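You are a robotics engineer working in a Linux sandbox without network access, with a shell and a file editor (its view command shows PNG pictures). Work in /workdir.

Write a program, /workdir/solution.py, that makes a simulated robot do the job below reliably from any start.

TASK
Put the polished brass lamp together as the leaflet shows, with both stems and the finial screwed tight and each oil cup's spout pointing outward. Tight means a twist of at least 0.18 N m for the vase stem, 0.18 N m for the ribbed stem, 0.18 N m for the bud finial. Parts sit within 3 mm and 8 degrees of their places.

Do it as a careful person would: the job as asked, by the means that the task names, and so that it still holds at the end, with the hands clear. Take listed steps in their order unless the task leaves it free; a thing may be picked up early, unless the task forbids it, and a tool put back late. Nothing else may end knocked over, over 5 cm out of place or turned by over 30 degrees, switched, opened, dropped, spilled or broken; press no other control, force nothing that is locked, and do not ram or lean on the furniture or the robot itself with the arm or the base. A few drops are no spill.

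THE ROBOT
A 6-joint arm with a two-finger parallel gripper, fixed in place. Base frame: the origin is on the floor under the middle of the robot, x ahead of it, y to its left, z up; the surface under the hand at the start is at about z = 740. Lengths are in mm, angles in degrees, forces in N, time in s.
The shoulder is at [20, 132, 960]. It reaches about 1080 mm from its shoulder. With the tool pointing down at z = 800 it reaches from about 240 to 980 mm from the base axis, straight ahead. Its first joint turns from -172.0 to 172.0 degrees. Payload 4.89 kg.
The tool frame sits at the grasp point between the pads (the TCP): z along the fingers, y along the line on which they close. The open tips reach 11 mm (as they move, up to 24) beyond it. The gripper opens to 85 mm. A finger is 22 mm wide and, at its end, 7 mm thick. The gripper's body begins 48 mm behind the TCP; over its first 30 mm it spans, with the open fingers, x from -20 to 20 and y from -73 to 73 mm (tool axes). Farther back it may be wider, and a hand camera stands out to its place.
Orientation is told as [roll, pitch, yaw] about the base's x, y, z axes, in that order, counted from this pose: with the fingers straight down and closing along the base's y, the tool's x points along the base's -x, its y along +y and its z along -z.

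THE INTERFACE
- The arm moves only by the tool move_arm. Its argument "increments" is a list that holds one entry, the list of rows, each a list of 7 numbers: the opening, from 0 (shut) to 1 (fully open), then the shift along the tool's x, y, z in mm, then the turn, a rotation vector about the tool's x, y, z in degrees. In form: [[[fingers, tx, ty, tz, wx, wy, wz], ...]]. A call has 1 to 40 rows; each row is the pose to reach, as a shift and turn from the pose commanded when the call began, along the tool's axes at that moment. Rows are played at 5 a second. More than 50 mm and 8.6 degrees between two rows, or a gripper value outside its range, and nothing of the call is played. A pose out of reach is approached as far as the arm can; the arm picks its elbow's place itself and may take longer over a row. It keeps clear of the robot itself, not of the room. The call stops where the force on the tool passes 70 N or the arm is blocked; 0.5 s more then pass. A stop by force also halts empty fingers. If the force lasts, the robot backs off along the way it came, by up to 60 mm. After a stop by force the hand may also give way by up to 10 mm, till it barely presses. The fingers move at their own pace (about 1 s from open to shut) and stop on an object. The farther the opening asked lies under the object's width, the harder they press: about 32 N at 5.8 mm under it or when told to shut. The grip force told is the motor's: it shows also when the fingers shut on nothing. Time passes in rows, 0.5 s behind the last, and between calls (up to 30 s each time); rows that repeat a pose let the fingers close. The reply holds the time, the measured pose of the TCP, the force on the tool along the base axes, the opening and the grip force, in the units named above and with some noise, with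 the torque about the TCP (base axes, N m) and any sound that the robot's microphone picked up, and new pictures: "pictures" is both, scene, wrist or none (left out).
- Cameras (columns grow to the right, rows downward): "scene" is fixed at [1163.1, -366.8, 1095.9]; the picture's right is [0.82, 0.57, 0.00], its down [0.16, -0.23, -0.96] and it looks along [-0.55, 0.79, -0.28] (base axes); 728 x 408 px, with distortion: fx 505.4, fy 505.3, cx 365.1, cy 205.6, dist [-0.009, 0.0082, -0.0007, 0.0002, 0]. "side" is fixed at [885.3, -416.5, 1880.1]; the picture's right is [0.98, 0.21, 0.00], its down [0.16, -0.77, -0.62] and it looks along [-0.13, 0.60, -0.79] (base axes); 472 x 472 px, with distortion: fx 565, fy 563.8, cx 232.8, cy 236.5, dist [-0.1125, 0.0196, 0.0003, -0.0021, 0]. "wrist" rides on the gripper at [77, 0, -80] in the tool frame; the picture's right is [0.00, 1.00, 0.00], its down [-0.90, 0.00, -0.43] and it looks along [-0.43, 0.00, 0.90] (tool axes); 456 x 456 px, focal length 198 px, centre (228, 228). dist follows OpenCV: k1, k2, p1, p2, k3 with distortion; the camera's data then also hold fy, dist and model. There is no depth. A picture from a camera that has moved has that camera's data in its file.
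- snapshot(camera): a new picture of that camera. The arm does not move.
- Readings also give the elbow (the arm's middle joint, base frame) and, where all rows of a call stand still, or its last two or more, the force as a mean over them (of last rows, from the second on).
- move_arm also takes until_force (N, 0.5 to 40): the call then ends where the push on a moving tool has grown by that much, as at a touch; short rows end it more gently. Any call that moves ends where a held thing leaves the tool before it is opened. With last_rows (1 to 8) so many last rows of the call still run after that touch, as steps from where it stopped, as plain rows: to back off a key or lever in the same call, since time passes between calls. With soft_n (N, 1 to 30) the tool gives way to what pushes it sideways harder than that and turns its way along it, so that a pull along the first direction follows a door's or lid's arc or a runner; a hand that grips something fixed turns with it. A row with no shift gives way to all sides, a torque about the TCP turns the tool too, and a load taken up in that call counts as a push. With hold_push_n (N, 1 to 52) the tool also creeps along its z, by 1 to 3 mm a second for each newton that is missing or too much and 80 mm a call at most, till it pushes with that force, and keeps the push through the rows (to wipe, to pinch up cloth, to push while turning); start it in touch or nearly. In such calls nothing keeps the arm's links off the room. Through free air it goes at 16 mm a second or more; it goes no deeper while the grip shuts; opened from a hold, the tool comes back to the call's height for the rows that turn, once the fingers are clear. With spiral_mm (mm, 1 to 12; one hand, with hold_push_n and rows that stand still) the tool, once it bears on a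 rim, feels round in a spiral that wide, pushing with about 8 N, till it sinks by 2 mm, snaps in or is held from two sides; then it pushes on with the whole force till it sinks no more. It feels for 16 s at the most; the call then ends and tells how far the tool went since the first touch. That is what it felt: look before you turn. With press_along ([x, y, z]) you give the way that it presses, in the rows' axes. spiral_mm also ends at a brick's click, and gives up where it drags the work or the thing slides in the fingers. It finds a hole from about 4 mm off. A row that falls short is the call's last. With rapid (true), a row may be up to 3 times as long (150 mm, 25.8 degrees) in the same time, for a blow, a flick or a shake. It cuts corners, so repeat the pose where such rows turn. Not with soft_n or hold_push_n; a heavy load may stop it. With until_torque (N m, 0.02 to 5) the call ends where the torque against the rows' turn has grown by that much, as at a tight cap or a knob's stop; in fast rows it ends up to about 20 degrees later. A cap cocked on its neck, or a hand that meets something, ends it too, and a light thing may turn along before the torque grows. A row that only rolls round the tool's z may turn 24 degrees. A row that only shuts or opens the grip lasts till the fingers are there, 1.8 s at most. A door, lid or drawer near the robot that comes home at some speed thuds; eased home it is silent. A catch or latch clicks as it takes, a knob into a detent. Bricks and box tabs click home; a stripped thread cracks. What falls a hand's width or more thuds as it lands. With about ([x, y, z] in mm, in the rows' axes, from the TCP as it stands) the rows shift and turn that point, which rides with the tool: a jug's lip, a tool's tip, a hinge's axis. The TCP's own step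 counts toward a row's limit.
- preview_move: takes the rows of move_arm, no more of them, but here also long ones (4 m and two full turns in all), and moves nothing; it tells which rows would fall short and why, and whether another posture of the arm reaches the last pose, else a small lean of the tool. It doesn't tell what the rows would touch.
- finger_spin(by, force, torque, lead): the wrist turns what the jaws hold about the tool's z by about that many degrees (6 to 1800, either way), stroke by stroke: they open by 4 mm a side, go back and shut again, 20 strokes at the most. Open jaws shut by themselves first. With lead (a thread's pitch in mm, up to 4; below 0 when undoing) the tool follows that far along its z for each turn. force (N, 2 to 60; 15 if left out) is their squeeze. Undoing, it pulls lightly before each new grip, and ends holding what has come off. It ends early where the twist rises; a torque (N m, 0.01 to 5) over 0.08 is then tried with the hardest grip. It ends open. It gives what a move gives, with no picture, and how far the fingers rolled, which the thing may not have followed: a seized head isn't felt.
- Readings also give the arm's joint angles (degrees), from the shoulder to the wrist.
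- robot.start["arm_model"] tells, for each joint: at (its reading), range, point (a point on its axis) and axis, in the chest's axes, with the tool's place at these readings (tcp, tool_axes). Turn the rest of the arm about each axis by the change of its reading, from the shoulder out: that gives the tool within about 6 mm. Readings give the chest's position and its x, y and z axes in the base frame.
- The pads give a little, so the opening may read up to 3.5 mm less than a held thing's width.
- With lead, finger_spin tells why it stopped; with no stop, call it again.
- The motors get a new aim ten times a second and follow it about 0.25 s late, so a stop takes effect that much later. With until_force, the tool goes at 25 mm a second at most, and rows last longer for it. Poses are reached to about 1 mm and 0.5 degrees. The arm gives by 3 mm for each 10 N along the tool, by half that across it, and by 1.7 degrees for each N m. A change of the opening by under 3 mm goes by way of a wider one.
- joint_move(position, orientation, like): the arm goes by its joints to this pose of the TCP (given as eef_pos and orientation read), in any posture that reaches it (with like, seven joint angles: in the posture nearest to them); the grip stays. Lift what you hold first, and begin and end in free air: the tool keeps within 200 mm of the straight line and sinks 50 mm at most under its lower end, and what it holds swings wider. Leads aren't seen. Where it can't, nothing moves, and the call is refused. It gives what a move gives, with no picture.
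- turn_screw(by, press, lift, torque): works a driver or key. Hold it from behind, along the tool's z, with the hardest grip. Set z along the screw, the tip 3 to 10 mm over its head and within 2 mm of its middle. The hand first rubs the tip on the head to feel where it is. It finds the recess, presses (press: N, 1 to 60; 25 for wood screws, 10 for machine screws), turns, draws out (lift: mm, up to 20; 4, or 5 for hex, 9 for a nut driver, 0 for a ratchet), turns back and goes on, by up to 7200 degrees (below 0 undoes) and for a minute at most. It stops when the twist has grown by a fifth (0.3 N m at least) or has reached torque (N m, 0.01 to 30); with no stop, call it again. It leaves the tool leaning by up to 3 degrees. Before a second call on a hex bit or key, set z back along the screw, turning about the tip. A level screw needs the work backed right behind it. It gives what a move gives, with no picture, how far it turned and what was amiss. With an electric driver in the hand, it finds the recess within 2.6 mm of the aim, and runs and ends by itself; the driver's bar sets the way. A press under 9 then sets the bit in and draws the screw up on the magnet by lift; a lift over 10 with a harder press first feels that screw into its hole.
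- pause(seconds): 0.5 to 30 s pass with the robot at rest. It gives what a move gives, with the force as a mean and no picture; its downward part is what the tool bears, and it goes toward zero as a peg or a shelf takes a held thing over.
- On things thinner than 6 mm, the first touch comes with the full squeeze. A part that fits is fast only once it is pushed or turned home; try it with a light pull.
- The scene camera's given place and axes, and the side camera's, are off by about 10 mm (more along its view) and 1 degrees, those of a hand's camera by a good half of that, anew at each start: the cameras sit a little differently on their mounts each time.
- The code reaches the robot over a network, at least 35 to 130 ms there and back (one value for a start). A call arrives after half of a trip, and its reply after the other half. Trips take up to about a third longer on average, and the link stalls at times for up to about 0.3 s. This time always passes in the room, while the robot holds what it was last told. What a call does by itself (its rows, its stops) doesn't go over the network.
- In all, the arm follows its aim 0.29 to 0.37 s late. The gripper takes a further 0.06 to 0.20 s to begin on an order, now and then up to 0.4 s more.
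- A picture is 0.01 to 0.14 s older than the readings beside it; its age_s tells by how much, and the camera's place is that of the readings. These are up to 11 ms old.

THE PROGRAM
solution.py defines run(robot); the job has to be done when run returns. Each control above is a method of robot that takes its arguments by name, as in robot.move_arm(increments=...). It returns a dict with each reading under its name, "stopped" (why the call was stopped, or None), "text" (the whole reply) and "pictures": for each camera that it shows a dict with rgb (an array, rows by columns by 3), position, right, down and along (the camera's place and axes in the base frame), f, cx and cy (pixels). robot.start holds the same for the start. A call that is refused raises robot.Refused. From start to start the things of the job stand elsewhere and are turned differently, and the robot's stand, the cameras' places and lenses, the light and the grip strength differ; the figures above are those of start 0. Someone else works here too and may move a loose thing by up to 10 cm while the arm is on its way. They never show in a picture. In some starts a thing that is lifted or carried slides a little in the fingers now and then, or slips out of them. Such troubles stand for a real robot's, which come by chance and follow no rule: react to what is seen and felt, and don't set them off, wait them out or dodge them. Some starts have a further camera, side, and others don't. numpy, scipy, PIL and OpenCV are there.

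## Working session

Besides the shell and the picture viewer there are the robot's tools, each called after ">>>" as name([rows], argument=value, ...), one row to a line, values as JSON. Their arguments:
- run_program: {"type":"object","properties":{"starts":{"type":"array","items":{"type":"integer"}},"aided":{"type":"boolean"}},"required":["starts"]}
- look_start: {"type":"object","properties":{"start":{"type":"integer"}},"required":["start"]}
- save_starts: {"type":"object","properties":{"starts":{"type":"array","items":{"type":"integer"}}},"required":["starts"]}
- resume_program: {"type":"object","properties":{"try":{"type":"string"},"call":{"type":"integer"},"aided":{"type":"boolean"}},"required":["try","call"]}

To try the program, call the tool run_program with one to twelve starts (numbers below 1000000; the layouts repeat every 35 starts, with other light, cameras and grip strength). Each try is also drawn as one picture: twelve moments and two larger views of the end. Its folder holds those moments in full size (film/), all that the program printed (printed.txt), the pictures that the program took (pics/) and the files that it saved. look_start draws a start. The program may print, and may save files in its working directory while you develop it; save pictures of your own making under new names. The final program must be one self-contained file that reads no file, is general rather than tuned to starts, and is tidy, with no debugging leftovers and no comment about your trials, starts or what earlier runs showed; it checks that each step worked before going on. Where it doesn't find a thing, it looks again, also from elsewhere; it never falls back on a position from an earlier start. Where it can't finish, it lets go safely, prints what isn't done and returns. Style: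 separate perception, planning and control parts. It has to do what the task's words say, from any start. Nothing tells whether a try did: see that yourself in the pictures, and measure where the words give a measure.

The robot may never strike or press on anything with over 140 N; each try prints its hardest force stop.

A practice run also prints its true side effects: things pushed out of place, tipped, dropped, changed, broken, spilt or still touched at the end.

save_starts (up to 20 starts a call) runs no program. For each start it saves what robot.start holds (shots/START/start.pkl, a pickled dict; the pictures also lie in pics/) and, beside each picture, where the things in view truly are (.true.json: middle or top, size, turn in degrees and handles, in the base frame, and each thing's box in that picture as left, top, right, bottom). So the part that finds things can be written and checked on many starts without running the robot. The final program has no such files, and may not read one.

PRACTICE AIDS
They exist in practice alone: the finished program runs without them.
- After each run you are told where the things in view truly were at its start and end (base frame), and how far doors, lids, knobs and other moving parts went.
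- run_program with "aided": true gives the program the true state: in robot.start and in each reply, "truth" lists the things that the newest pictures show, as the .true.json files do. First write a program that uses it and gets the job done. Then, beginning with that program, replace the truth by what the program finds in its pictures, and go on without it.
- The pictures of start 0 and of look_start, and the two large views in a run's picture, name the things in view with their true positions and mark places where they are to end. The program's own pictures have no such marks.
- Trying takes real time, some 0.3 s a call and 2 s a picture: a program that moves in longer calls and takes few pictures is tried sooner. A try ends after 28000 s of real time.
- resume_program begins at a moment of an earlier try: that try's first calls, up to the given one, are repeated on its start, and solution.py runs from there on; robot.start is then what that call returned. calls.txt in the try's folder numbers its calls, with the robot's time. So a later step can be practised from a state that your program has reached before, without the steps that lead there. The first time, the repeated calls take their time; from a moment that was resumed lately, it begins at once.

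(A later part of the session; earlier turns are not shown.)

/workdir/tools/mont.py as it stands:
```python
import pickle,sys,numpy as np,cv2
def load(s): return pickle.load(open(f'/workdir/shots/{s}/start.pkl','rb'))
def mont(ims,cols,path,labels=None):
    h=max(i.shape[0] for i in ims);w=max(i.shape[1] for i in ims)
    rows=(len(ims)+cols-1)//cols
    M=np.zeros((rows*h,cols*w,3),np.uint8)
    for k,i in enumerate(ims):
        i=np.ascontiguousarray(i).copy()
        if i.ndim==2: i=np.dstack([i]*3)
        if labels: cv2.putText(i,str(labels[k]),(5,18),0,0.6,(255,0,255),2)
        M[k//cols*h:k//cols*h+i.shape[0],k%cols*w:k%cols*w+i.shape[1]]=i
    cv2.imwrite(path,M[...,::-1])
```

```bash
cd /workdir; mkdir -p dev; cat > dev/base.py <<'E'
import numpy as np, pickle, time
from scipy.spatial.transform import Rotation as Rot, Slerp
np.set_printoptions(precision=2,suppress=True,linewidth=200)
DOWN=np.diag([-1.,1.,-1.])
def pose_of(r):
    return np.array(r['eef_pos'],float), Rot.from_euler('xyz',r['orientation'],degrees=True).as_matrix()@DOWN
def Rz(a): return Rot.from_euler('z',a,degrees=True).as_matrix()
def Ry(a): return Rot.from_euler('y',a,degrees=True).as_matrix()
def ori(yaw,tilt=0,az=0):
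    return Rz(az)@Ry(-tilt)@Rz(-az)@Rz(yaw)@DOWN
LOG=[]
def dump(name='log.pkl'):
    pickle.dump(LOG,open(name,'wb'))
class Arm:
    def __init__(s,robot):
        s.robot=robot; s.r=robot.start; s.p,s.R=pose_of(s.r); s.g=min(1.,s.r['width']/85)
    def note(s,r,tag=''):
        s.r=r
        if r.get('pictures'): LOG.append((tag,r))
        return r
    def sync(s): s.p,s.R=pose_of(s.r)
    def go(s,p,R=None,g=None,step=40,rstep=8,hold=0,tag='',**kw):
        R=s.R if R is None else R; g=s.g if g is None else g; p=np.array(p,float)
        rv=Rot.from_matrix(s.R.T@R).as_rotvec(degrees=True)
        n=int(max(1,np.ceil(np.linalg.norm(p-s.p)/step),np.ceil(np.linalg.norm(rv)/rstep)))
        W=[(s.p+(p-s.p)*k/n, s.R@Rot.from_rotvec(rv*k/n,degrees=True).as_matrix()) for k in range(1,n+1)]
        W+=[W[-1]]*hold
        while W:
            w,W=W[:40],W[40:]
            rows=[[g,*(s.R.T@(a-s.p)),*Rot.from_matrix(s.R.T@b).as_rotvec(degrees=True)] for a,b in w]
            k=dict(kw)
            if W: k.pop('pictures',None)
            r=s.note(s.robot.move_arm(increments=[[[float(x) for x in q] for q in rows]],**k),tag)
            s.g=g
            if r['stopped']:
                s.sync(); break
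            s.p,s.R=w[-1]
        return r
    def show(s,tag=''):
        p,R=pose_of(s.r); r=s.r
        print(tag,'t',r['t'],'p',p,'err',p-s.p,Rot.from_matrix(R@s.R.T).as_rotvec(degrees=True),'F',r['contact_force'],'T',r['wrist_torque'],'w',r['width'],r['gripper_force'],'q',r['joint angles'],r['stopped'])
E
cat > dev/ex1.py <<'E'
def run(robot):
    a=Arm(robot)
    print(robot.start.keys()); print(robot.start['truth'])
    c=np.array([898,700,855.]); u=np.array([.70,-.71,0]); v=np.array([103,111,260.])/301; n=np.cross(u,v)
    print(n)
    R=ori(45,34.5,45)
    a.go([650,480,1050],R,pictures='both',hold=2); a.show(); print(a.r['text']); print(a.r.keys())
    for j in (75,-20):
      for i in (-150,-50,50,150):
        cam=c+u*i+v*(j-30)+n*155
        a.go(cam+R@np.array([-77,0,80.]),R,pictures='wrist',hold=2,tag='leaf'); a.show()
    a.go([650,480,1050],R)
    T={t['name']:t for t in robot.start['truth']}
    for nm,xy in [('foot',(693,515)),('plate',(486,378)),('lbead',(357,483)),('rib',(442,733)),('vase',(516,791)),('ring',(593,689)),('bowl',(893,506)),('cup',(730,311)),('sbead',(775,230)),('fin',(677,252)),('cup2',(622,188))]:
        az=np.degrees(np.arctan2(xy[1],xy[0]-60))
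        top={'foot':819,'rib':830,'vase':822,'fin':783}.get(nm,768)
        R=ori(az,0,az)
        d=np.array([np.cos(np.radians(az)),np.sin(np.radians(az)),0])
        P=np.array([*xy,0.])
        off=0 if np.hypot(xy[0]-60,xy[1])<880 else 70
        a.go([*a.p[:2],900]); a.go(P-d*off+[0,0,900],R)
        a.go(P-d*off+[0,0,top+20],R,pictures='wrist',hold=2,tag=nm); a.show(nm)
        if off==0:
            a.go(P+d*60+[0,0,top+20],R,pictures='wrist',hold=2,tag=nm); a.show(nm)
    a.go([*a.p[:2],950])
    dump()
E
cat dev/base.py dev/ex1.py > solution.py
```

```text
(no output)
```

>>> run_program(starts=[0], aided=true)

```text
start 0: the program ran to its end; ended at 83 s after 53 calls; force stops 0; side effects: none; picture: runs/004_start0/film.png
truly, at the start (base frame, mm): lamp foot middle [693.0, 515.0, 779.0], turned -37.0 degrees; drip plate middle [486.0, 378.0, 751.0], turned -39.0 degrees; large bead middle [357.0, 483.0, 747.0], turned 135.0 degrees; five-armed ring middle [593.0, 689.0, 751.0], turned 130.0 degrees; oil cup middle [730.0, 311.0, 754.0], turned -155.0 degrees; oil cup middle [1020.0, 155.0, 754.0], turned -33.0 degrees; oil cup middle [894.0, 91.0, 754.0], turned -30.0 degrees; oil cup middle [622.0, 188.0, 754.0], turned -152.0 degrees; oil cup middle [618.0, 312.0, 754.0], turned 20.0 degrees; lipped bowl middle [893.0, 506.0, 752.0], turned -49.0 degrees; small bead middle [775.0, 230.0, 746.0], turned 118.0 degrees; vase stem middle [516.0, 791.0, 781.0], turned 56.0 degrees; ribbed stem middle [442.0, 733.0, 785.0], turned 121.0 degrees; bud finial middle [677.0, 252.0, 761.0], turned -149.0 degrees
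truly, at the end (base frame, mm): lamp foot middle [693.0, 515.0, 779.0], turned -37.0 degrees; drip plate middle [486.0, 378.0, 751.0], turned -39.0 degrees; large bead middle [357.0, 483.0, 747.0], turned 135.0 degrees; five-armed ring middle [593.0, 689.0, 751.0], turned 130.0 degrees; oil cup middle [730.0, 311.0, 754.0], turned -155.0 degrees; oil cup middle [1020.0, 155.0, 754.0], turned -33.0 degrees; oil cup middle [894.0, 91.0, 754.0], turned -30.0 degrees; oil cup middle [622.0, 188.0, 754.0], turned -152.0 degrees; oil cup middle [618.0, 312.0, 754.0], turned 20.0 degrees; lipped bowl middle [893.0, 506.0, 752.0], turned -49.0 degrees; small bead middle [775.0, 230.0, 746.0], turned 118.0 degrees; vase stem middle [516.0, 791.0, 781.0], turned 56.0 degrees; ribbed stem middle [442.0, 733.0, 785.0], turned 121.0 degrees; bud finial middle [677.0, 252.0, 761.0], turned -149.0 degrees
F [0.5, 0.9, 0.8] T [0.03, -0.01, -0.02] w 85.4 0.1 q [62.6, 51.3, 0.0, 56.9, 109.0, 90.2, 0.0] None
rib t 44.0 p [341.8 831.7 863. ] err [-127.93   45.49   13.  ] [ 0.53 -0.5   0.02] F [-0.1, 0.4, 0.6] T [0.0, -0.02, 0.02] w 85.4 0.1 q [62.6, 62.4, 0.0, 35.4, 98.5, 90.2, 0.0] None
vase t 47.5 p [351.6 775.1 856.5] err [-129.44   44.74   14.5 ] [ 0.37 -0.56  0.16] F [-0.9, 0.2, -0.1] T [0.02, -0.03, 0.02] w 85.4 0.1 q [60.1, 53.3, 0.0, 54.0, 108.0, 90.3, -0.1] None
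ring t 51.7 p [467.  735.1 799.9] err [-126.    46.1   11.9] [ 0.35 -0.53 -0.08] F [0.3, 0.0, 0.3] T [-0.02, 0.01, -0.03] w 85.4 0.3 q [51.9, 58.3, 0.0, 52.9, 111.9, 90.2, -0.3] None
ring t 53.1 p [503.  781.6 800.8] err [-126.71   45.14   12.8 ] [ 0.35 -0.53 -0.08] F [0.2, 0.4, 0.2] T [0.02, -0.02, 0.02] w 85.4 0.1 q [51.9, 69.9, 0.0, 29.5, 100.0, 90.2, -0.3] None
bowl t 58.5 p [707.1 515.1 800.3] err [-126.07   45.44   12.3 ] [ 0.57 -0.36  0.23] F [0.2, 0.8, 0.3] T [-0.04, 0.01, 0.04] w 85.4 0.0 q [29.1, 56.2, 0.0, 57.0, 113.8, 89.7, -2.4] None
cup t 63.0 p [605.  357.2 797.8] err [-125.    46.2    9.8] [ 0.53 -0.19  0.2 ] F [0.2, 0.1, 0.0] T [-0.04, -0.03, 0.0] w 85.4 0.1 q [21.2, 35.7, 0.0, 97.1, 133.2, 89.6, -3.9] None
cup t 64.5 p [658.6 381.6 798.1] err [-125.82   45.34   10.1 ] [ 0.53 -0.19  0.2 ] F [-0.1, -0.1, 0.9] T [-0.01, 0.01, 0.0] w 85.4 0.1 q [21.5, 41.8, 0.0, 85.5, 127.6, 89.6, -3.6] None
sbead t 68.7 p [649.3 276.8 801. ] err [-125.7   46.8   13. ] [ 0.66 -0.42  0.07] F [-0.3, -0.3, 0.5] T [0.02, 0.06, 0.02] w 85.4 0.0 q [13.1, 35.3, 0.0, 97.2, 133.0, 89.5, -4.8] None
sbead t 70.1 p [705.8 292.3 800.5] err [-126.32   43.93   12.5 ] [ 0.63 -0.32  0.07] F [0.3, -0.6, 0.4] T [0.03, -0.01, 0.0] w 85.4 0.1 q [13.3, 41.4, 0.0, 85.7, 127.7, 89.5, -4.6] None
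fin t 74.5 p [550.5 298.3 814.4] err [-126.5   46.3   11.4] [ 0.5  -0.44 -0.11] F [-0.2, -0.1, 0.4] T [-0.02, -0.01, -0.03] w 85.4 0.1 q [17.7, 26.2, 0.0, 110.7, 137.4, 89.7, -4.4] None
fin t 76.0 p [605.9 321.7 814.1] err [-126.65   47.01   11.1 ] [ 0.47 -0.35 -0.12] F [-0.1, -0.6, -0.3] T [-0.02, -0.03, 0.0] w 85.4 0.0 q [18.2, 32.3, 0.0, 100.1, 132.8, 89.7, -4.0] None
cup2 t 80.3 p [495.6 235.7 797.7] err [-126.4   47.7    9.7] [ 0.63 -0.32  0.01] F [0.1, -0.2, 0.3] T [0.02, -0.01, 0.04] w 85.4 0.0 q [12.5, 20.3, 0.0, 124.4, 145.2, 89.5, -6.0] None
cup2 t 81.8 p [551.6 253.9 798.5] err [-127.3    46.87   10.5 ] [ 0.63 -0.32  0.01] F [0.3, 0.4, 0.2] T [0.02, 0.0, 0.0] w 85.4 0.0 q [13.1, 25.8, 0.0, 114.8, 141.1, 89.5, -5.4] None
```

```bash
cd /workdir; ls runs/004_start0 runs/004_start0/pics | head -30; grep -v "^\[{" runs/004_start0/printed.txt | cut -c1-260 | head -40; head -20 runs/004_start0/calls.txt | cut -c1-250
```

```text
runs/004_start0:
calls.txt
film
film.png
log.pkl
pics
printed.txt
solution.py

runs/004_start0/pics:
000_scene.json
000_scene.png
000_side.json
000_side.png
000_wrist.json
000_wrist.png
001_scene.json
001_scene.png
001_wrist.json
001_wrist.png
002_wrist.json
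002_wrist.png
003_wrist.json
003_wrist.png
004_wrist.json
004_wrist.png
006_wrist.json
006_wrist.png
007_wrist.json
007_wrist.png
dict_keys(['stopped', 'text', 't', 'eef_pos', 'orientation', 'contact_force', 'wrist_torque', 'width', 'gripper_force', 'joint angles', 'elbow', 'chest position', 'chest axes', 'truth', 'pictures', 'arm_model'])
[-0.61 -0.6   0.5 ]
 t 2.7 p [ 647.1  481.6 1050.2] err [-2.9  1.6  0.2] [-0.17 -0.18  0.03] F [-0.5, -1.0, 0.2] T [0.0, -0.02, -0.01] w 85.4 0.2 q [25.8, 22.9, 0.0, 90.7, 146.5, 79.4, -16.3] None
t: 2.7
eef_pos: [647.1, 481.6, 1050.2]
orientation: [-0.3, -34.5, 45.2]
contact_force: [-0.5, -1.0, 0.2]
mean force: [0.21, 0.66, 0.28]
wrist_torque: [0.0, -0.02, -0.01]
width: 85.4
gripper_force: 0.2
joint angles: [25.8, 22.9, 0.0, 90.7, 146.5, 79.4, -16.3]
elbow: [205.5, 78.3, 1349.6]
joints allow a turn about the tool's z of: [190.0, -160.0]
chest position: [-0.2, 0.1, 959.8]
chest axes: [[1.0, 0.0, 0.0], [0.0, 1.0, 0.0], [0.0, 0.0, 1.0]]
dict_keys(['stopped', 'text', 't', 'eef_pos', 'orientation', 'contact_force', 'mean force', 'wrist_torque', 'width', 'gripper_force', 'joint angles', 'elbow', "joints allow a turn about the tool's z of", 'chest position', 'chest axes', 'truth', 'pictures'])
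 t 5.3 p [765.5 754.7 964.2] err [-24.75 -51.59  14.98] [-0.25 -0.1   0.03] F [0.2, -0.1, 0.3] T [0.02, -0.01, 0.02] w 85.4 0.0 q [38.7, 79.0, 0.0, 1.2, 114.5, 86.6, -5.4] None
 t 7.0 p [836.3 681.1 964.7] err [-23.95 -54.19  15.48] [-0.25 -0.1   0.03] F [0.5, -0.5, -0.4] T [0.0, 0.02, 0.01] w 85.4 0.0 q [32.1, 78.1, 0.0, 2.9, 114.8, 82.9, -10.9] None
 t 8.2 p [858.6 656.7 964.7] err [-71.65  -7.59  15.48] [ 0.4  -0.17  0.11] F [0.8, -0.2, 0.4] T [-0.04, 0.02, 0.04] w 85.4 0.0 q [30.0, 78.3, 0.0, 2.7, 114.9, 81.3, -12.4] None
 t 9.0 p [871.9 640.7 964.4] err [-128.35   47.41   15.18] [ 0.41 -0.3   0.16] F [0.6, -0.4, 0.1] T [0.03, 0.0, -0.01] w 85.4 0.1 q [28.6, 79.1, 0.0, 1.1, 114.1, 80.6, -13.6] None
 t 11.7 p [630.5 818.4 883.4] err [-127.24   47.15   16.24] [ 0.35 -0.35 -0.  ] F [-0.3, -0.1, 0.1] T [-0.01, 0.0, 0.02] w 85.4 0.0 q [47.8, 66.8, 0.0, 38.4, 140.2, 91.6, 2.3] None
 t 13.4 p [698.7 748.1 880.9] err [-129.04   47.85   13.74] [ 0.35 -0.35 -0.  ] F [-0.6, 0.6, 0.4] T [-0.01, 0.0, 0.01] w 85.4 0.0 q [41.1, 63.8, 0.0, 44.9, 143.6, 87.7, -3.2] None
 t 15.0 p [769.  675.  880.8] err [-128.74   45.75   13.64] [ 0.35 -0.35 -0.  ] F [-0.3, -0.3, -0.1] T [0.01, 0.03, -0.02] w 85.4 0.1 q [34.2, 62.8, 0.0, 46.9, 144.1, 83.7, -9.0] None
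 t 16.7 p [839.2 604.4 881.5] err [-128.54   46.15   14.34] [ 0.35 -0.35 -0.  ] F [0.0, 0.2, 0.7] T [-0.01, 0.0, 0.03] w 85.4 0.1 q [27.5, 64.1, 0.0, 44.0, 141.7, 80.0, -14.5] None
foot t 23.9 p [566.9 559.7 850.9] err [-126.1   44.7   11.9] [ 0.29 -0.67  0.07] F [0.3, 0.2, -0.7] T [-0.02, 0.03, -0.01] w 85.4 0.1 q [37.7, 43.2, 0.0, 73.8, 117.7, 90.2, -1.5] None
foot t 25.4 p [612.6 598.2 853.5] err [-126.94   45.33   14.5 ] [ 0.29 -0.67  0.07] F [-0.1, 0.6, 0.1] T [0.01, 0.01, -0.05] w 85.4 0.2 q [37.9, 51.2, 0.0, 58.4, 110.4, 90.2, -1.3] None
plate t 30.5 p [360.4 425.8 798.7] err [-125.6   47.8   10.7] [ 0.39 -0.59  0.02] F [-0.2, -0.8, -0.8] T [0.03, 0.01, 0.03] w 85.4 0.1 q [39.9, 22.7, 0.0, 120.1, 143.5, 90.1, -1.7] None
plate t 31.9 p [405.1 465.8 799.6] err [-125.78   47.98   11.6 ] [ 0.39 -0.59  0.02] F [1.3, -0.1, -0.8] T [-0.03, 0.02, 0.01] w 85.4 0.1 q [40.2, 28.3, 0.0, 110.2, 139.2, 90.1, -1.4] None
lbead t 36.5 p [230.3 526.6 800. ] err [-126.7   43.6   12. ] [ 0.32 -0.43 -0.11] F [-0.2, 1.2, -0.3] T [-0.01, 0.03, 0.01] w 85.4 0.1 q [58.1, 25.7, 0.0, 114.6, 140.9, 90.2, -0.1] None
lbead t 38.0 p [262.  579.1 799.9] err [-126.43   44.99   11.9 ] [ 0.32 -0.43 -0.11] F [0.9, 0.9, 0.4] T [0.01, 0.01, 0.01] w 85.4 0.1 q [58.2, 31.6, 0.0, 104.1, 136.3, 90.2, -0.1] None
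rib t 42.5 p [313.7 777.7 862.3] err [-128.3   44.7   12.3] [ 0.62 -0.55  0.02] F [0.5, 0.9, 0.8] T [0.03, -0.01, -0.02] w 85.4 0.1 q [62.6, 51.3, 0.0, 56.9, 109.0, 90.2, 0.0] None
rib t 44.0 p [341.8 831.7 863. ] err [-127.93   45.49   13.  ] [ 0.53 -0.5   0.02] F [-0.1, 0.4, 0.6] T [0.0, -0.02, 0.02] w 85.4 0.1 q [62.6, 62.4, 0.0, 35.4, 98.5, 90.2, 0.0] None
vase t 47.5 p [351.6 775.1 856.5] err [-129.44   44.74   14.5 ] [ 0.37 -0.56  0.16] F [-0.9, 0.2, -0.1] T [0.02, -0.03, 0.02] w 85.4 0.1 q [60.1, 53.3, 0.0, 54.0, 108.0, 90.3, -0.1] None
ring t 51.7 p [467.  735.1 799.9] err [-126.    46.1   11.9] [ 0.35 -0.53 -0.08] F [0.3, 0.0, 0.3] T [-0.02, 0.01, -0.03] w 85.4 0.3 q [51.9, 58.3, 0.0, 52.9, 111.9, 90.2, -0.3] None
ring t 53.1 p [503.  781.6 800.8] err [-126.71   45.14   12.8 ] [ 0.35 -0.53 -0.08] F [0.2, 0.4, 0.2] T [0.02, -0.02, 0.02] w 85.4 0.1 q [51.9, 69.9, 0.0, 29.5, 100.0, 90.2, -0.3] None
bowl t 58.5 p [707.1 515.1 800.3] err [-126.07   45.44   12.3 ] [ 0.57 -0.36  0.23] F [0.2, 0.8, 0.3] T [-0.04, 0.01, 0.04] w 85.4 0.0 q [29.1, 56.2, 0.0, 57.0, 113.8, 89.7, -2.4] None
cup t 63.0 p [605.  357.2 797.8] err [-125.    46.2    9.8] [ 0.53 -0.19  0.2 ] F [0.2, 0.1, 0.0] T [-0.04, -0.03, 0.0] w 85.4 0.1 q [21.2, 35.7, 0.0, 97.1, 133.2, 89.6, -3.9] None
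cup t 64.5 p [658.6 381.6 798.1] err [-125.82   45.34   10.1 ] [ 0.53 -0.19  0.2 ] F [-0.1, -0.1, 0.9] T [-0.01, 0.01, 0.0] w 85.4 0.1 q [21.5, 41.8, 0.0, 85.5, 127.6, 89.6, -3.6] None
sbead t 68.7 p [649.3 276.8 801. ] err [-125.7   46.8   13. ] [ 0.66 -0.42  0.07] F [-0.3, -0.3, 0.5] T [0.02, 0.06, 0.02] w 85.4 0.0 q [13.1, 35.3, 0.0, 97.2, 133.0, 89.5, -4.8] None
1 2.7 s move_arm
2 5.3 s move_arm
3 7.0 s move_arm
4 8.2 s move_arm
5 9.0 s move_arm
6 11.7 s move_arm
7 13.4 s move_arm
8 15.0 s move_arm
9 16.7 s move_arm
10 19.4 s move_arm
11 20.8 s move_arm
12 22.4 s move_arm
13 23.9 s move_arm
14 25.4 s move_arm
15 26.4 s move_arm
16 28.8 s move_arm
17 30.5 s move_arm
18 31.9 s move_arm
19 33.2 s move_arm
20 34.9 s move_arm
```

```bash
cd /workdir; python3 - <<'E'
import sys; sys.path.insert(0,'tools')
from mont import *
L=pickle.load(open('runs/004_start0/log.pkl','rb'))
ims=[r['pictures']['wrist']['rgb'][::-1,::-1] for t,r in L if t=='leaf']
ims=[cv2.resize(i,None,fx=2,fy=2,interpolation=cv2.INTER_CUBIC) for i in ims]
mont([ims[0],ims[3],ims[5],ims[7]],2,'tmp/a.png')
E
```

```text
(no output)
```

View /workdir/tmp/a.png

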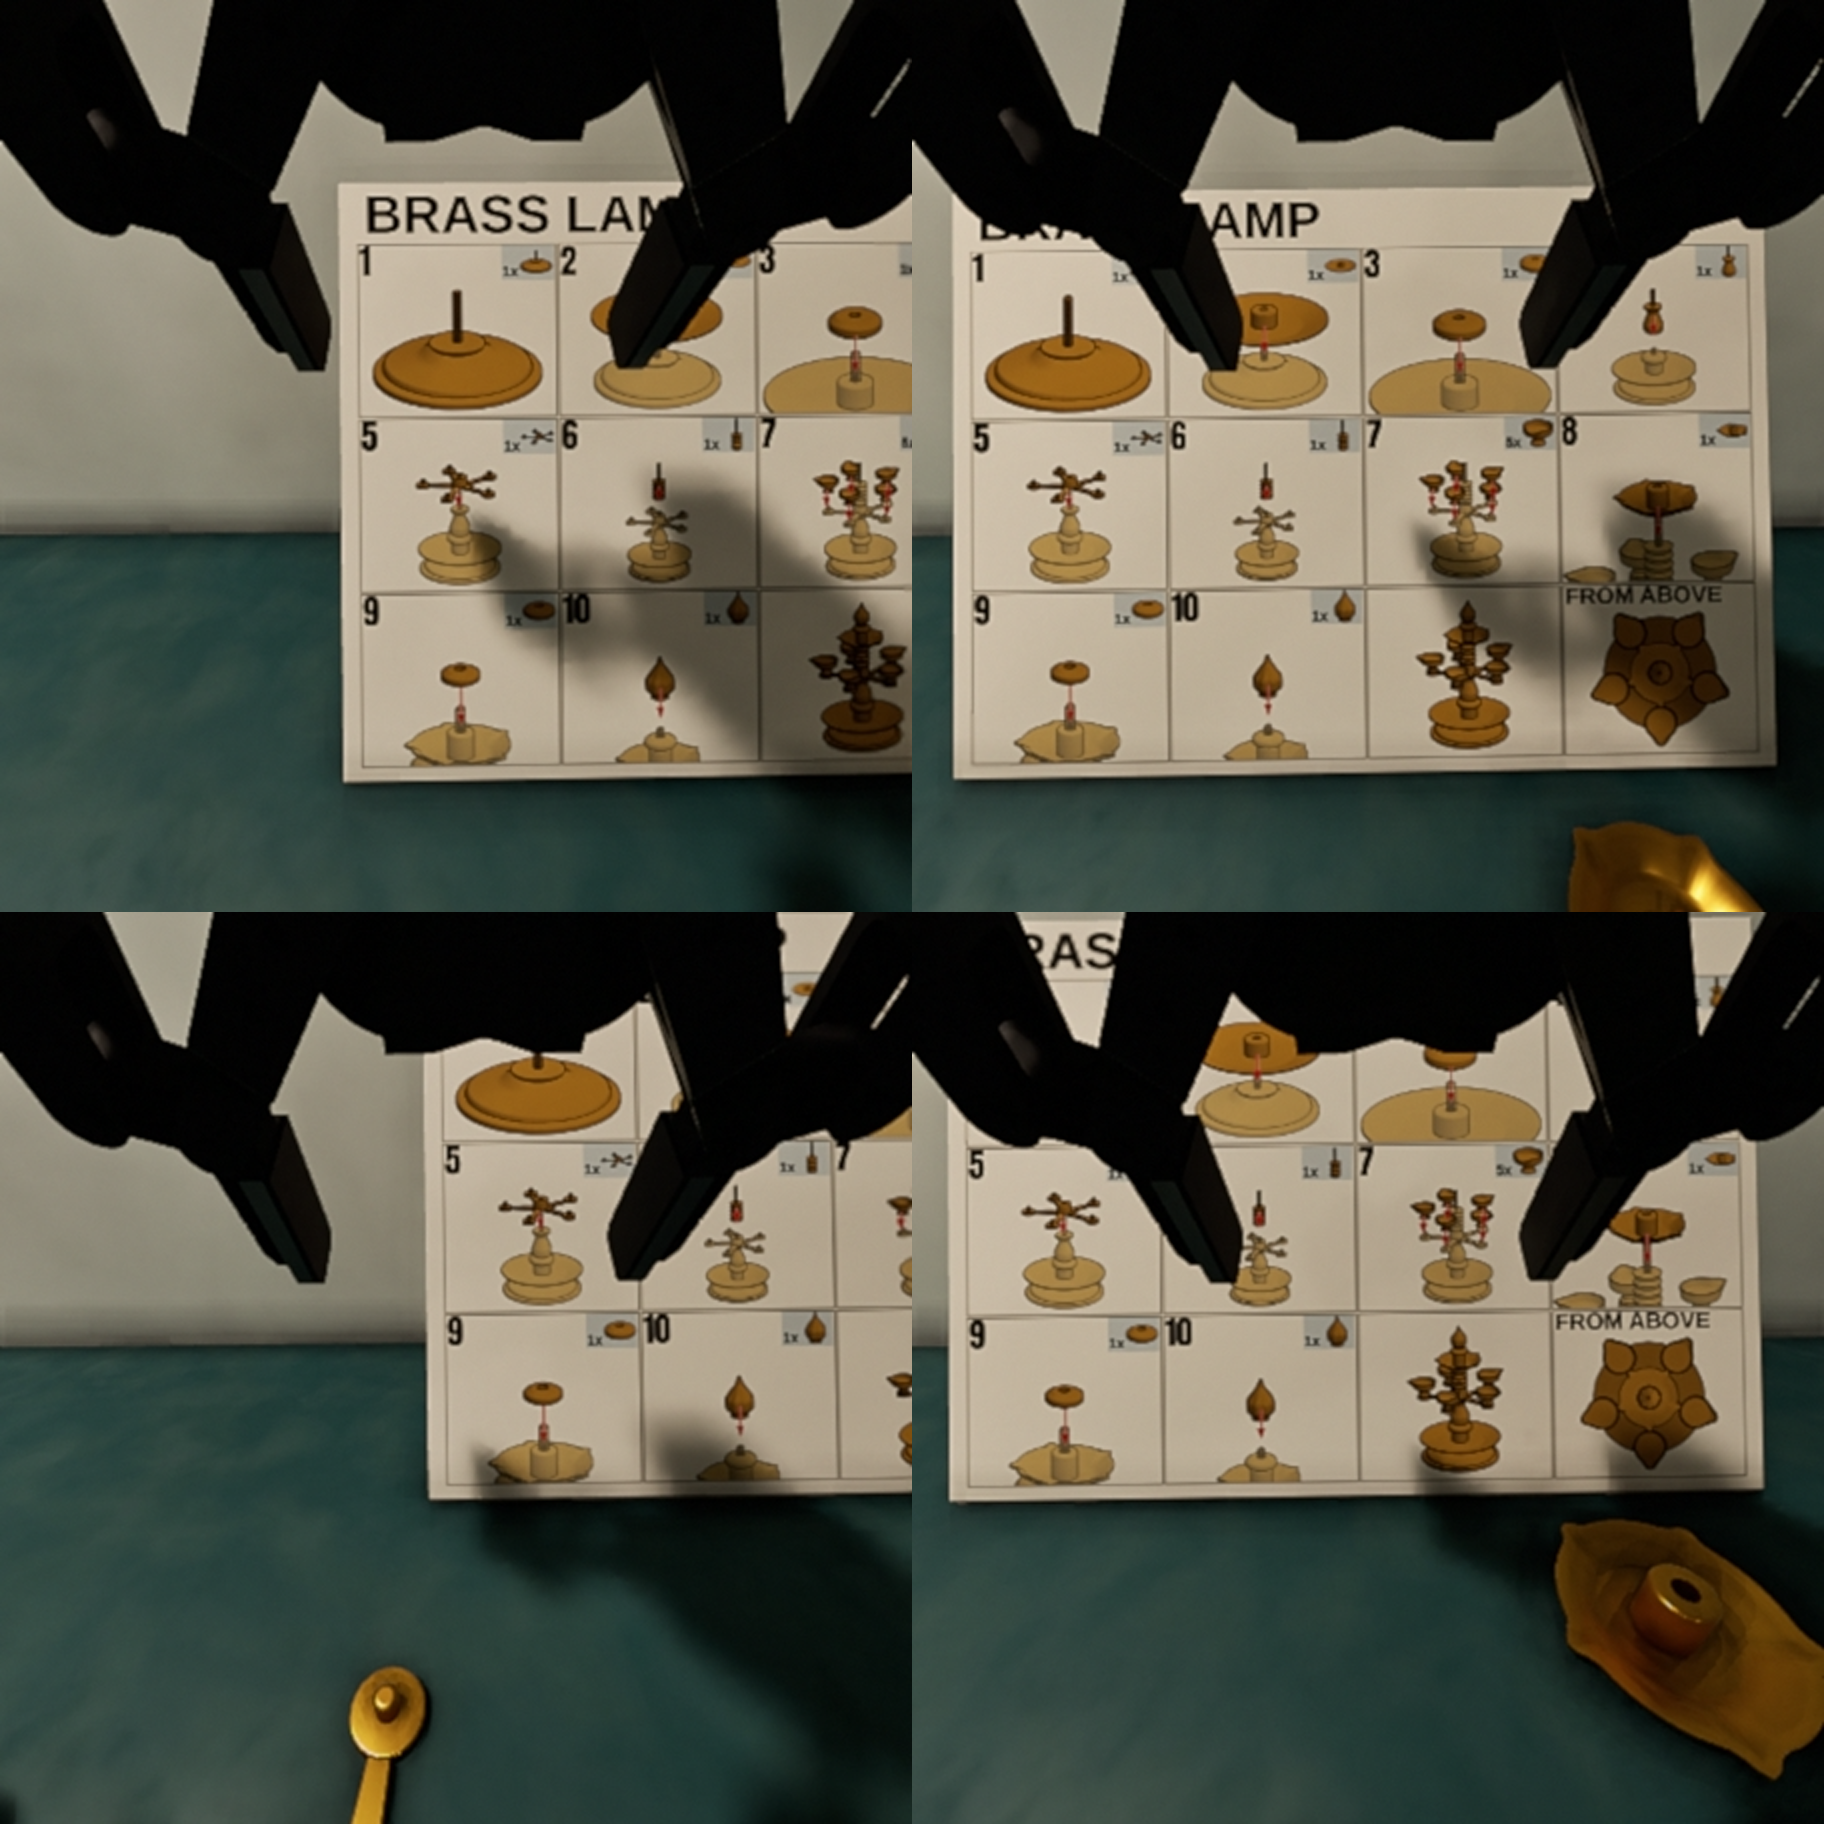

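```bash
cd /workdir; python3 - <<'E'
s=open('dev/base.py').read()
s=s.replace("""            s.p,s.R=w[-1]
""","""            s.p,s.R=w[-1]
            if np.linalg.norm(pose_of(r)[0]-s.p)>8:
                print('SHORT',r['text']); s.sync(); break
""")
open('dev/base.py','w').write(s)
E
cat > dev/ex2.py <<'E'
def run(robot):
    a=Arm(robot)
    c=np.array([898,700,855.]); u=np.array([.70,-.71,0]); v=np.array([103,111,260.])/301; n=np.cross(u,v)
    R=ori(45,34.5,45)
    a.go([650,480,1050],R)
    for i,j in ((150,-90),(50,-90)):
        cam=c+u*i+v*j+n*150
        a.go(cam+R@np.array([-77,0,80.]),R,pictures='wrist',hold=2,tag='leaf'); a.show()
    a.go([650,480,1000],R)
    for nm,xy in [('foot',(693,515)),('plate',(486,378)),('lbead',(357,483)),('rib',(442,733)),('vase',(516,791)),('ring',(593,689)),('cup',(730,311)),('sbead',(775,230)),('fin',(677,252)),('cup2',(622,188))]:
        az=np.degrees(np.arctan2(xy[1],xy[0]-60))
        top={'foot':819,'rib':830,'vase':822,'fin':783}.get(nm,768)
        d=np.array([np.cos(np.radians(az)),np.sin(np.radians(az)),0])
        P=np.array([*xy,0.])
        off=0 if np.hypot(xy[0]-60,xy[1])<880 else 40
        a.go([*a.p[:2],900]); a.go(P-d*off+[0,0,900],ori(az))
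        for yaw in ((0,90,-90) if nm in('foot','plate','ring','cup','lbead') else (0,)):
            a.go(P-d*off+[0,0,top+22],ori(az+yaw),pictures='wrist',hold=2,tag=nm); a.show(nm)
        a.go(P-d*off+[0,0,top+22],ori(az))
        if np.hypot(xy[0]-60,xy[1])<830:
            a.go(P+d*70+[0,0,max(top+22,845 if nm in('cup','fin','plate') else 0)],ori(az),pictures='wrist',hold=2,tag=nm); a.show(nm)
        a.go([*a.p[:2],900])
        if nm in('foot','plate','lbead','rib','vase','cup2','fin','sbead','ring'):
            R=ori(az,65,az)
            back={'foot':130,'plate':130,'ring':120}.get(nm,85)
            zc={'lbead':785,'cup2':785,'plate':790,'fin':810,'sbead':810,'ring':830}.get(nm,805)
            cam=P-d*back+[0,0,zc]
            tcp=cam+R@np.array([-77,0,80.])
            a.go([*tcp[:2],930],R)
            if nm in('rib','vase','foot'): tcp[2]=max(tcp[2],top+25)
            a.go(tcp,R,pictures='wrist',hold=2,tag=nm,until_force=10); a.show(nm)
            a.go([*tcp[:2],930],R)
    a.go([*a.p[:2],950])
    dump()
E
cat dev/base.py dev/ex2.py > solution.py
```

```text
(no output)
```

>>> run_program(starts=[0], aided=true)

```text
start 0: the program ran to its end; ended at 218 s after 100 calls; force stops 0; side effects: none; picture: runs/005_start0/film.png
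truly, at the start (base frame, mm): lamp foot middle [693.0, 515.0, 779.0], turned -37.0 degrees; drip plate middle [486.0, 378.0, 751.0], turned -39.0 degrees; large bead middle [357.0, 483.0, 747.0], turned 135.0 degrees; five-armed ring middle [593.0, 689.0, 751.0], turned 130.0 degrees; oil cup middle [730.0, 311.0, 754.0], turned -155.0 degrees; oil cup middle [1020.0, 155.0, 754.0], turned -33.0 degrees; oil cup middle [894.0, 91.0, 754.0], turned -30.0 degrees; oil cup middle [622.0, 188.0, 754.0], turned -152.0 degrees; oil cup middle [618.0, 312.0, 754.0], turned 20.0 degrees; lipped bowl middle [893.0, 506.0, 752.0], turned -49.0 degrees; small bead middle [775.0, 230.0, 746.0], turned 118.0 degrees; vase stem middle [516.0, 791.0, 781.0], turned 56.0 degrees; ribbed stem middle [442.0, 733.0, 785.0], turned 121.0 degrees; bud finial middle [677.0, 252.0, 761.0], turned -149.0 degrees
truly, at the end (base frame, mm): lamp foot middle [693.0, 515.0, 779.0], turned -37.0 degrees; drip plate middle [486.0, 378.0, 751.0], turned -39.0 degrees; large bead middle [357.0, 483.0, 747.0], turned 135.0 degrees; five-armed ring middle [593.0, 689.0, 751.0], turned 130.0 degrees; oil cup middle [730.0, 311.0, 754.0], turned -155.0 degrees; oil cup middle [1020.0, 155.0, 754.0], turned -33.0 degrees; oil cup middle [894.0, 91.0, 754.0], turned -30.0 degrees; oil cup middle [622.0, 188.0, 754.0], turned -152.0 degrees; oil cup middle [618.0, 312.0, 754.0], turned 20.0 degrees; lipped bowl middle [893.0, 506.0, 752.0], turned -49.0 degrees; small bead middle [775.0, 230.0, 746.0], turned 118.0 degrees; vase stem middle [516.0, 791.0, 781.0], turned 56.0 degrees; ribbed stem middle [442.0, 733.0, 785.0], turned 121.0 degrees; bud finial middle [677.0, 252.0, 761.0], turned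 -149.0 degrees
, 0.5, 0.0] T [0.01, 0.0, -0.02] w 85.4 0.1 q [14.5, 46.0, 0.0, 78.8, 124.5, 89.7, -100.1] None
cup t 159.3 p [729.1 313.3 789.4] err [-0.9  2.3 -0.6] [  -0.21   -0.41 -104.8 ] F [-0.3, 0.0, -0.2] T [-0.01, -0.02, -0.02] w 85.4 0.0 q [14.8, 45.9, 0.0, 78.9, 124.8, 90.4, -175.4] None
SHORT t: 161.8
eef_pos: [660.3, 302.1, 845.1]
orientation: [0.3, 0.0, -170.0]
contact_force: [0.2, 0.7, -0.3]
mean force: [-0.5, -0.32, 0.04]
wrist_torque: [-0.05, 0.0, 0.0]
width: 85.4
gripper_force: 0.0
joint angles: [15.3, 34.1, 0.0, 90.9, 125.0, 90.3, -174.7]
elbow: [285.8, 74.2, 1310.5]
joints allow a turn about the tool's z of: [350.0, 0.0]
chest position: [-0.2, 0.1, 959.8]
chest axes: [[1.0, 0.0, 0.0], [0.0, 1.0, 0.0], [0.0, 0.0, 1.0]]
cup t 161.8 p [660.3 302.1 845.1] err [0. 0. 0.] [0. 0. 0.] F [0.2, 0.7, -0.3] T [-0.05, 0.0, 0.0] w 85.4 0.0 q [15.3, 34.1, 0.0, 90.9, 125.0, 90.3, -174.7] None
sbead t 170.6 p [774.8 231.3 789.2] err [-0.2  1.3 -0.8] [ 0.26  0.19 -0.03] F [-0.1, 0.0, -0.8] T [-0.01, 0.03, 0.02] w 85.4 0.0 q [7.6, 47.4, 0.0, 76.1, 123.3, 89.8, -10.2] None
sbead t 172.9 p [842.2 251.9 788.5] err [ 0.56  0.46 -1.5 ] [ 0.22  0.28 -0.03] F [-0.6, -0.6, 0.6] T [-0.02, 0.03, -0.01] w 85.4 0.1 q [8.4, 56.6, 0.0, 57.9, 114.3, 89.8, -9.4] None
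sbead t 181.0 p [794.8 235.9 843.7] err [ 0.72 -0.24 -2.28] [-0.11  0.07  0.39] F [-0.3, 0.0, 0.4] T [0.0, 0.02, -0.01] w 85.4 0.1 q [3.6, 52.8, 0.0, 104.1, 221.0, 76.9, -6.4] None
fin t 187.3 p [676.6 252.9 803.3] err [-0.4  0.9 -1.7] [0.09 0.04 0.18] F [-0.5, 0.1, -0.3] T [-0.03, 0.02, -0.01] w 85.4 0.0 q [10.6, 36.8, 0.0, 93.7, 130.4, 89.9, -11.7] None
fin t 189.8 p [740.1 278.8 843.9] err [-1.7   0.33 -1.1 ] [0.05 0.13 0.18] F [0.0, 0.0, -0.3] T [-0.01, 0.0, -0.01] w 85.4 0.1 q [11.7, 41.5, 0.0, 77.9, 119.3, 89.9, -10.6] None
fin t 197.7 p [695.  258.4 846.2] err [-0.56 -1.18  0.22] [0.08 0.14 0.06] F [-0.5, -0.4, -1.4] T [0.0, -0.01, 0.0] w 85.4 0.1 q [5.4, 48.5, 0.0, 119.1, 231.5, 74.7, -7.3] None
cup2 t 203.9 p [620.6 188.  788.1] err [-1.4  0.  -1.9] [0.  0.  0.2] F [-1.2, 0.4, -0.5] T [0.03, 0.0, -0.02] w 85.4 0.0 q [5.5, 30.8, 0.0, 108.0, 138.8, 90.0, -13.2] None
cup2 t 206.2 p [687.  210.7 789.1] err [-1.38  0.49 -0.9 ] [0.  0.  0.2] F [-1.1, 1.0, 0.5] T [-0.02, 0.01, -0.01] w 85.4 0.2 q [6.9, 37.6, 0.0, 95.0, 132.6, 90.0, -11.8] None
cup2 t 215.4 p [642.  194.7 821.3] err [0.99 0.34 0.32] [-0.01 -0.11  0.01] F [0.2, -0.3, -0.2] T [-0.03, -0.01, 0.01] w 85.4 0.1 q [-1.4, 51.4, 0.0, 129.4, 244.5, 72.1, -8.7] None
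```

```bash
cd /workdir; python3 - <<'E'
import sys; sys.path.insert(0,'tools')
from mont import *
L=pickle.load(open('runs/005_start0/log.pkl','rb'))
print([(i,t) for i,(t,r) in enumerate(L)])
im=L[0][1]['pictures']['wrist']['rgb'][::-1,::-1]
im=(255*(im/255.)**0.6).astype(np.uint8)
cv2.imwrite('tmp/a.png',cv2.resize(im[100:340,20:330],None,fx=4,fy=4,interpolation=cv2.INTER_CUBIC)[...,::-1])
ims=[r['pictures']['wrist']['rgb'] for t,r in L[2:]]
ims=[(255*(i/255.)**0.7).astype(np.uint8) for i in ims]
lab=[f'{i} {t}' for i,(t,r) in enumerate(L)][2:]
mont(ims[:20],4,'tmp/m1.png',lab[:20]); mont(ims[20:],4,'tmp/m2.png',lab[20:])
E
```

```text
[(0, 'leaf'), (1, 'leaf'), (2, 'foot'), (3, 'foot'), (4, 'foot'), (5, 'foot'), (6, 'foot'), (7, 'plate'), (8, 'plate'), (9, 'plate'), (10, 'plate'), (11, 'plate'), (12, 'lbead'), (13, 'lbead'), (14, 'lbead'), (15, 'lbead'), (16, 'lbead'), (17, 'rib'), (18, 'rib'), (19, 'rib'), (20, 'vase'), (21, 'vase'), (22, 'ring'), (23, 'ring'), (24, 'ring'), (25, 'ring'), (26, 'cup'), (27, 'cup'), (28, 'cup'), (29, 'cup'), (30, 'sbead'), (31, 'sbead'), (32, 'sbead'), (33, 'fin'), (34, 'fin'), (35, 'fin'), (36, 'cup2'), (37, 'cup2'), (38, 'cup2')]
```

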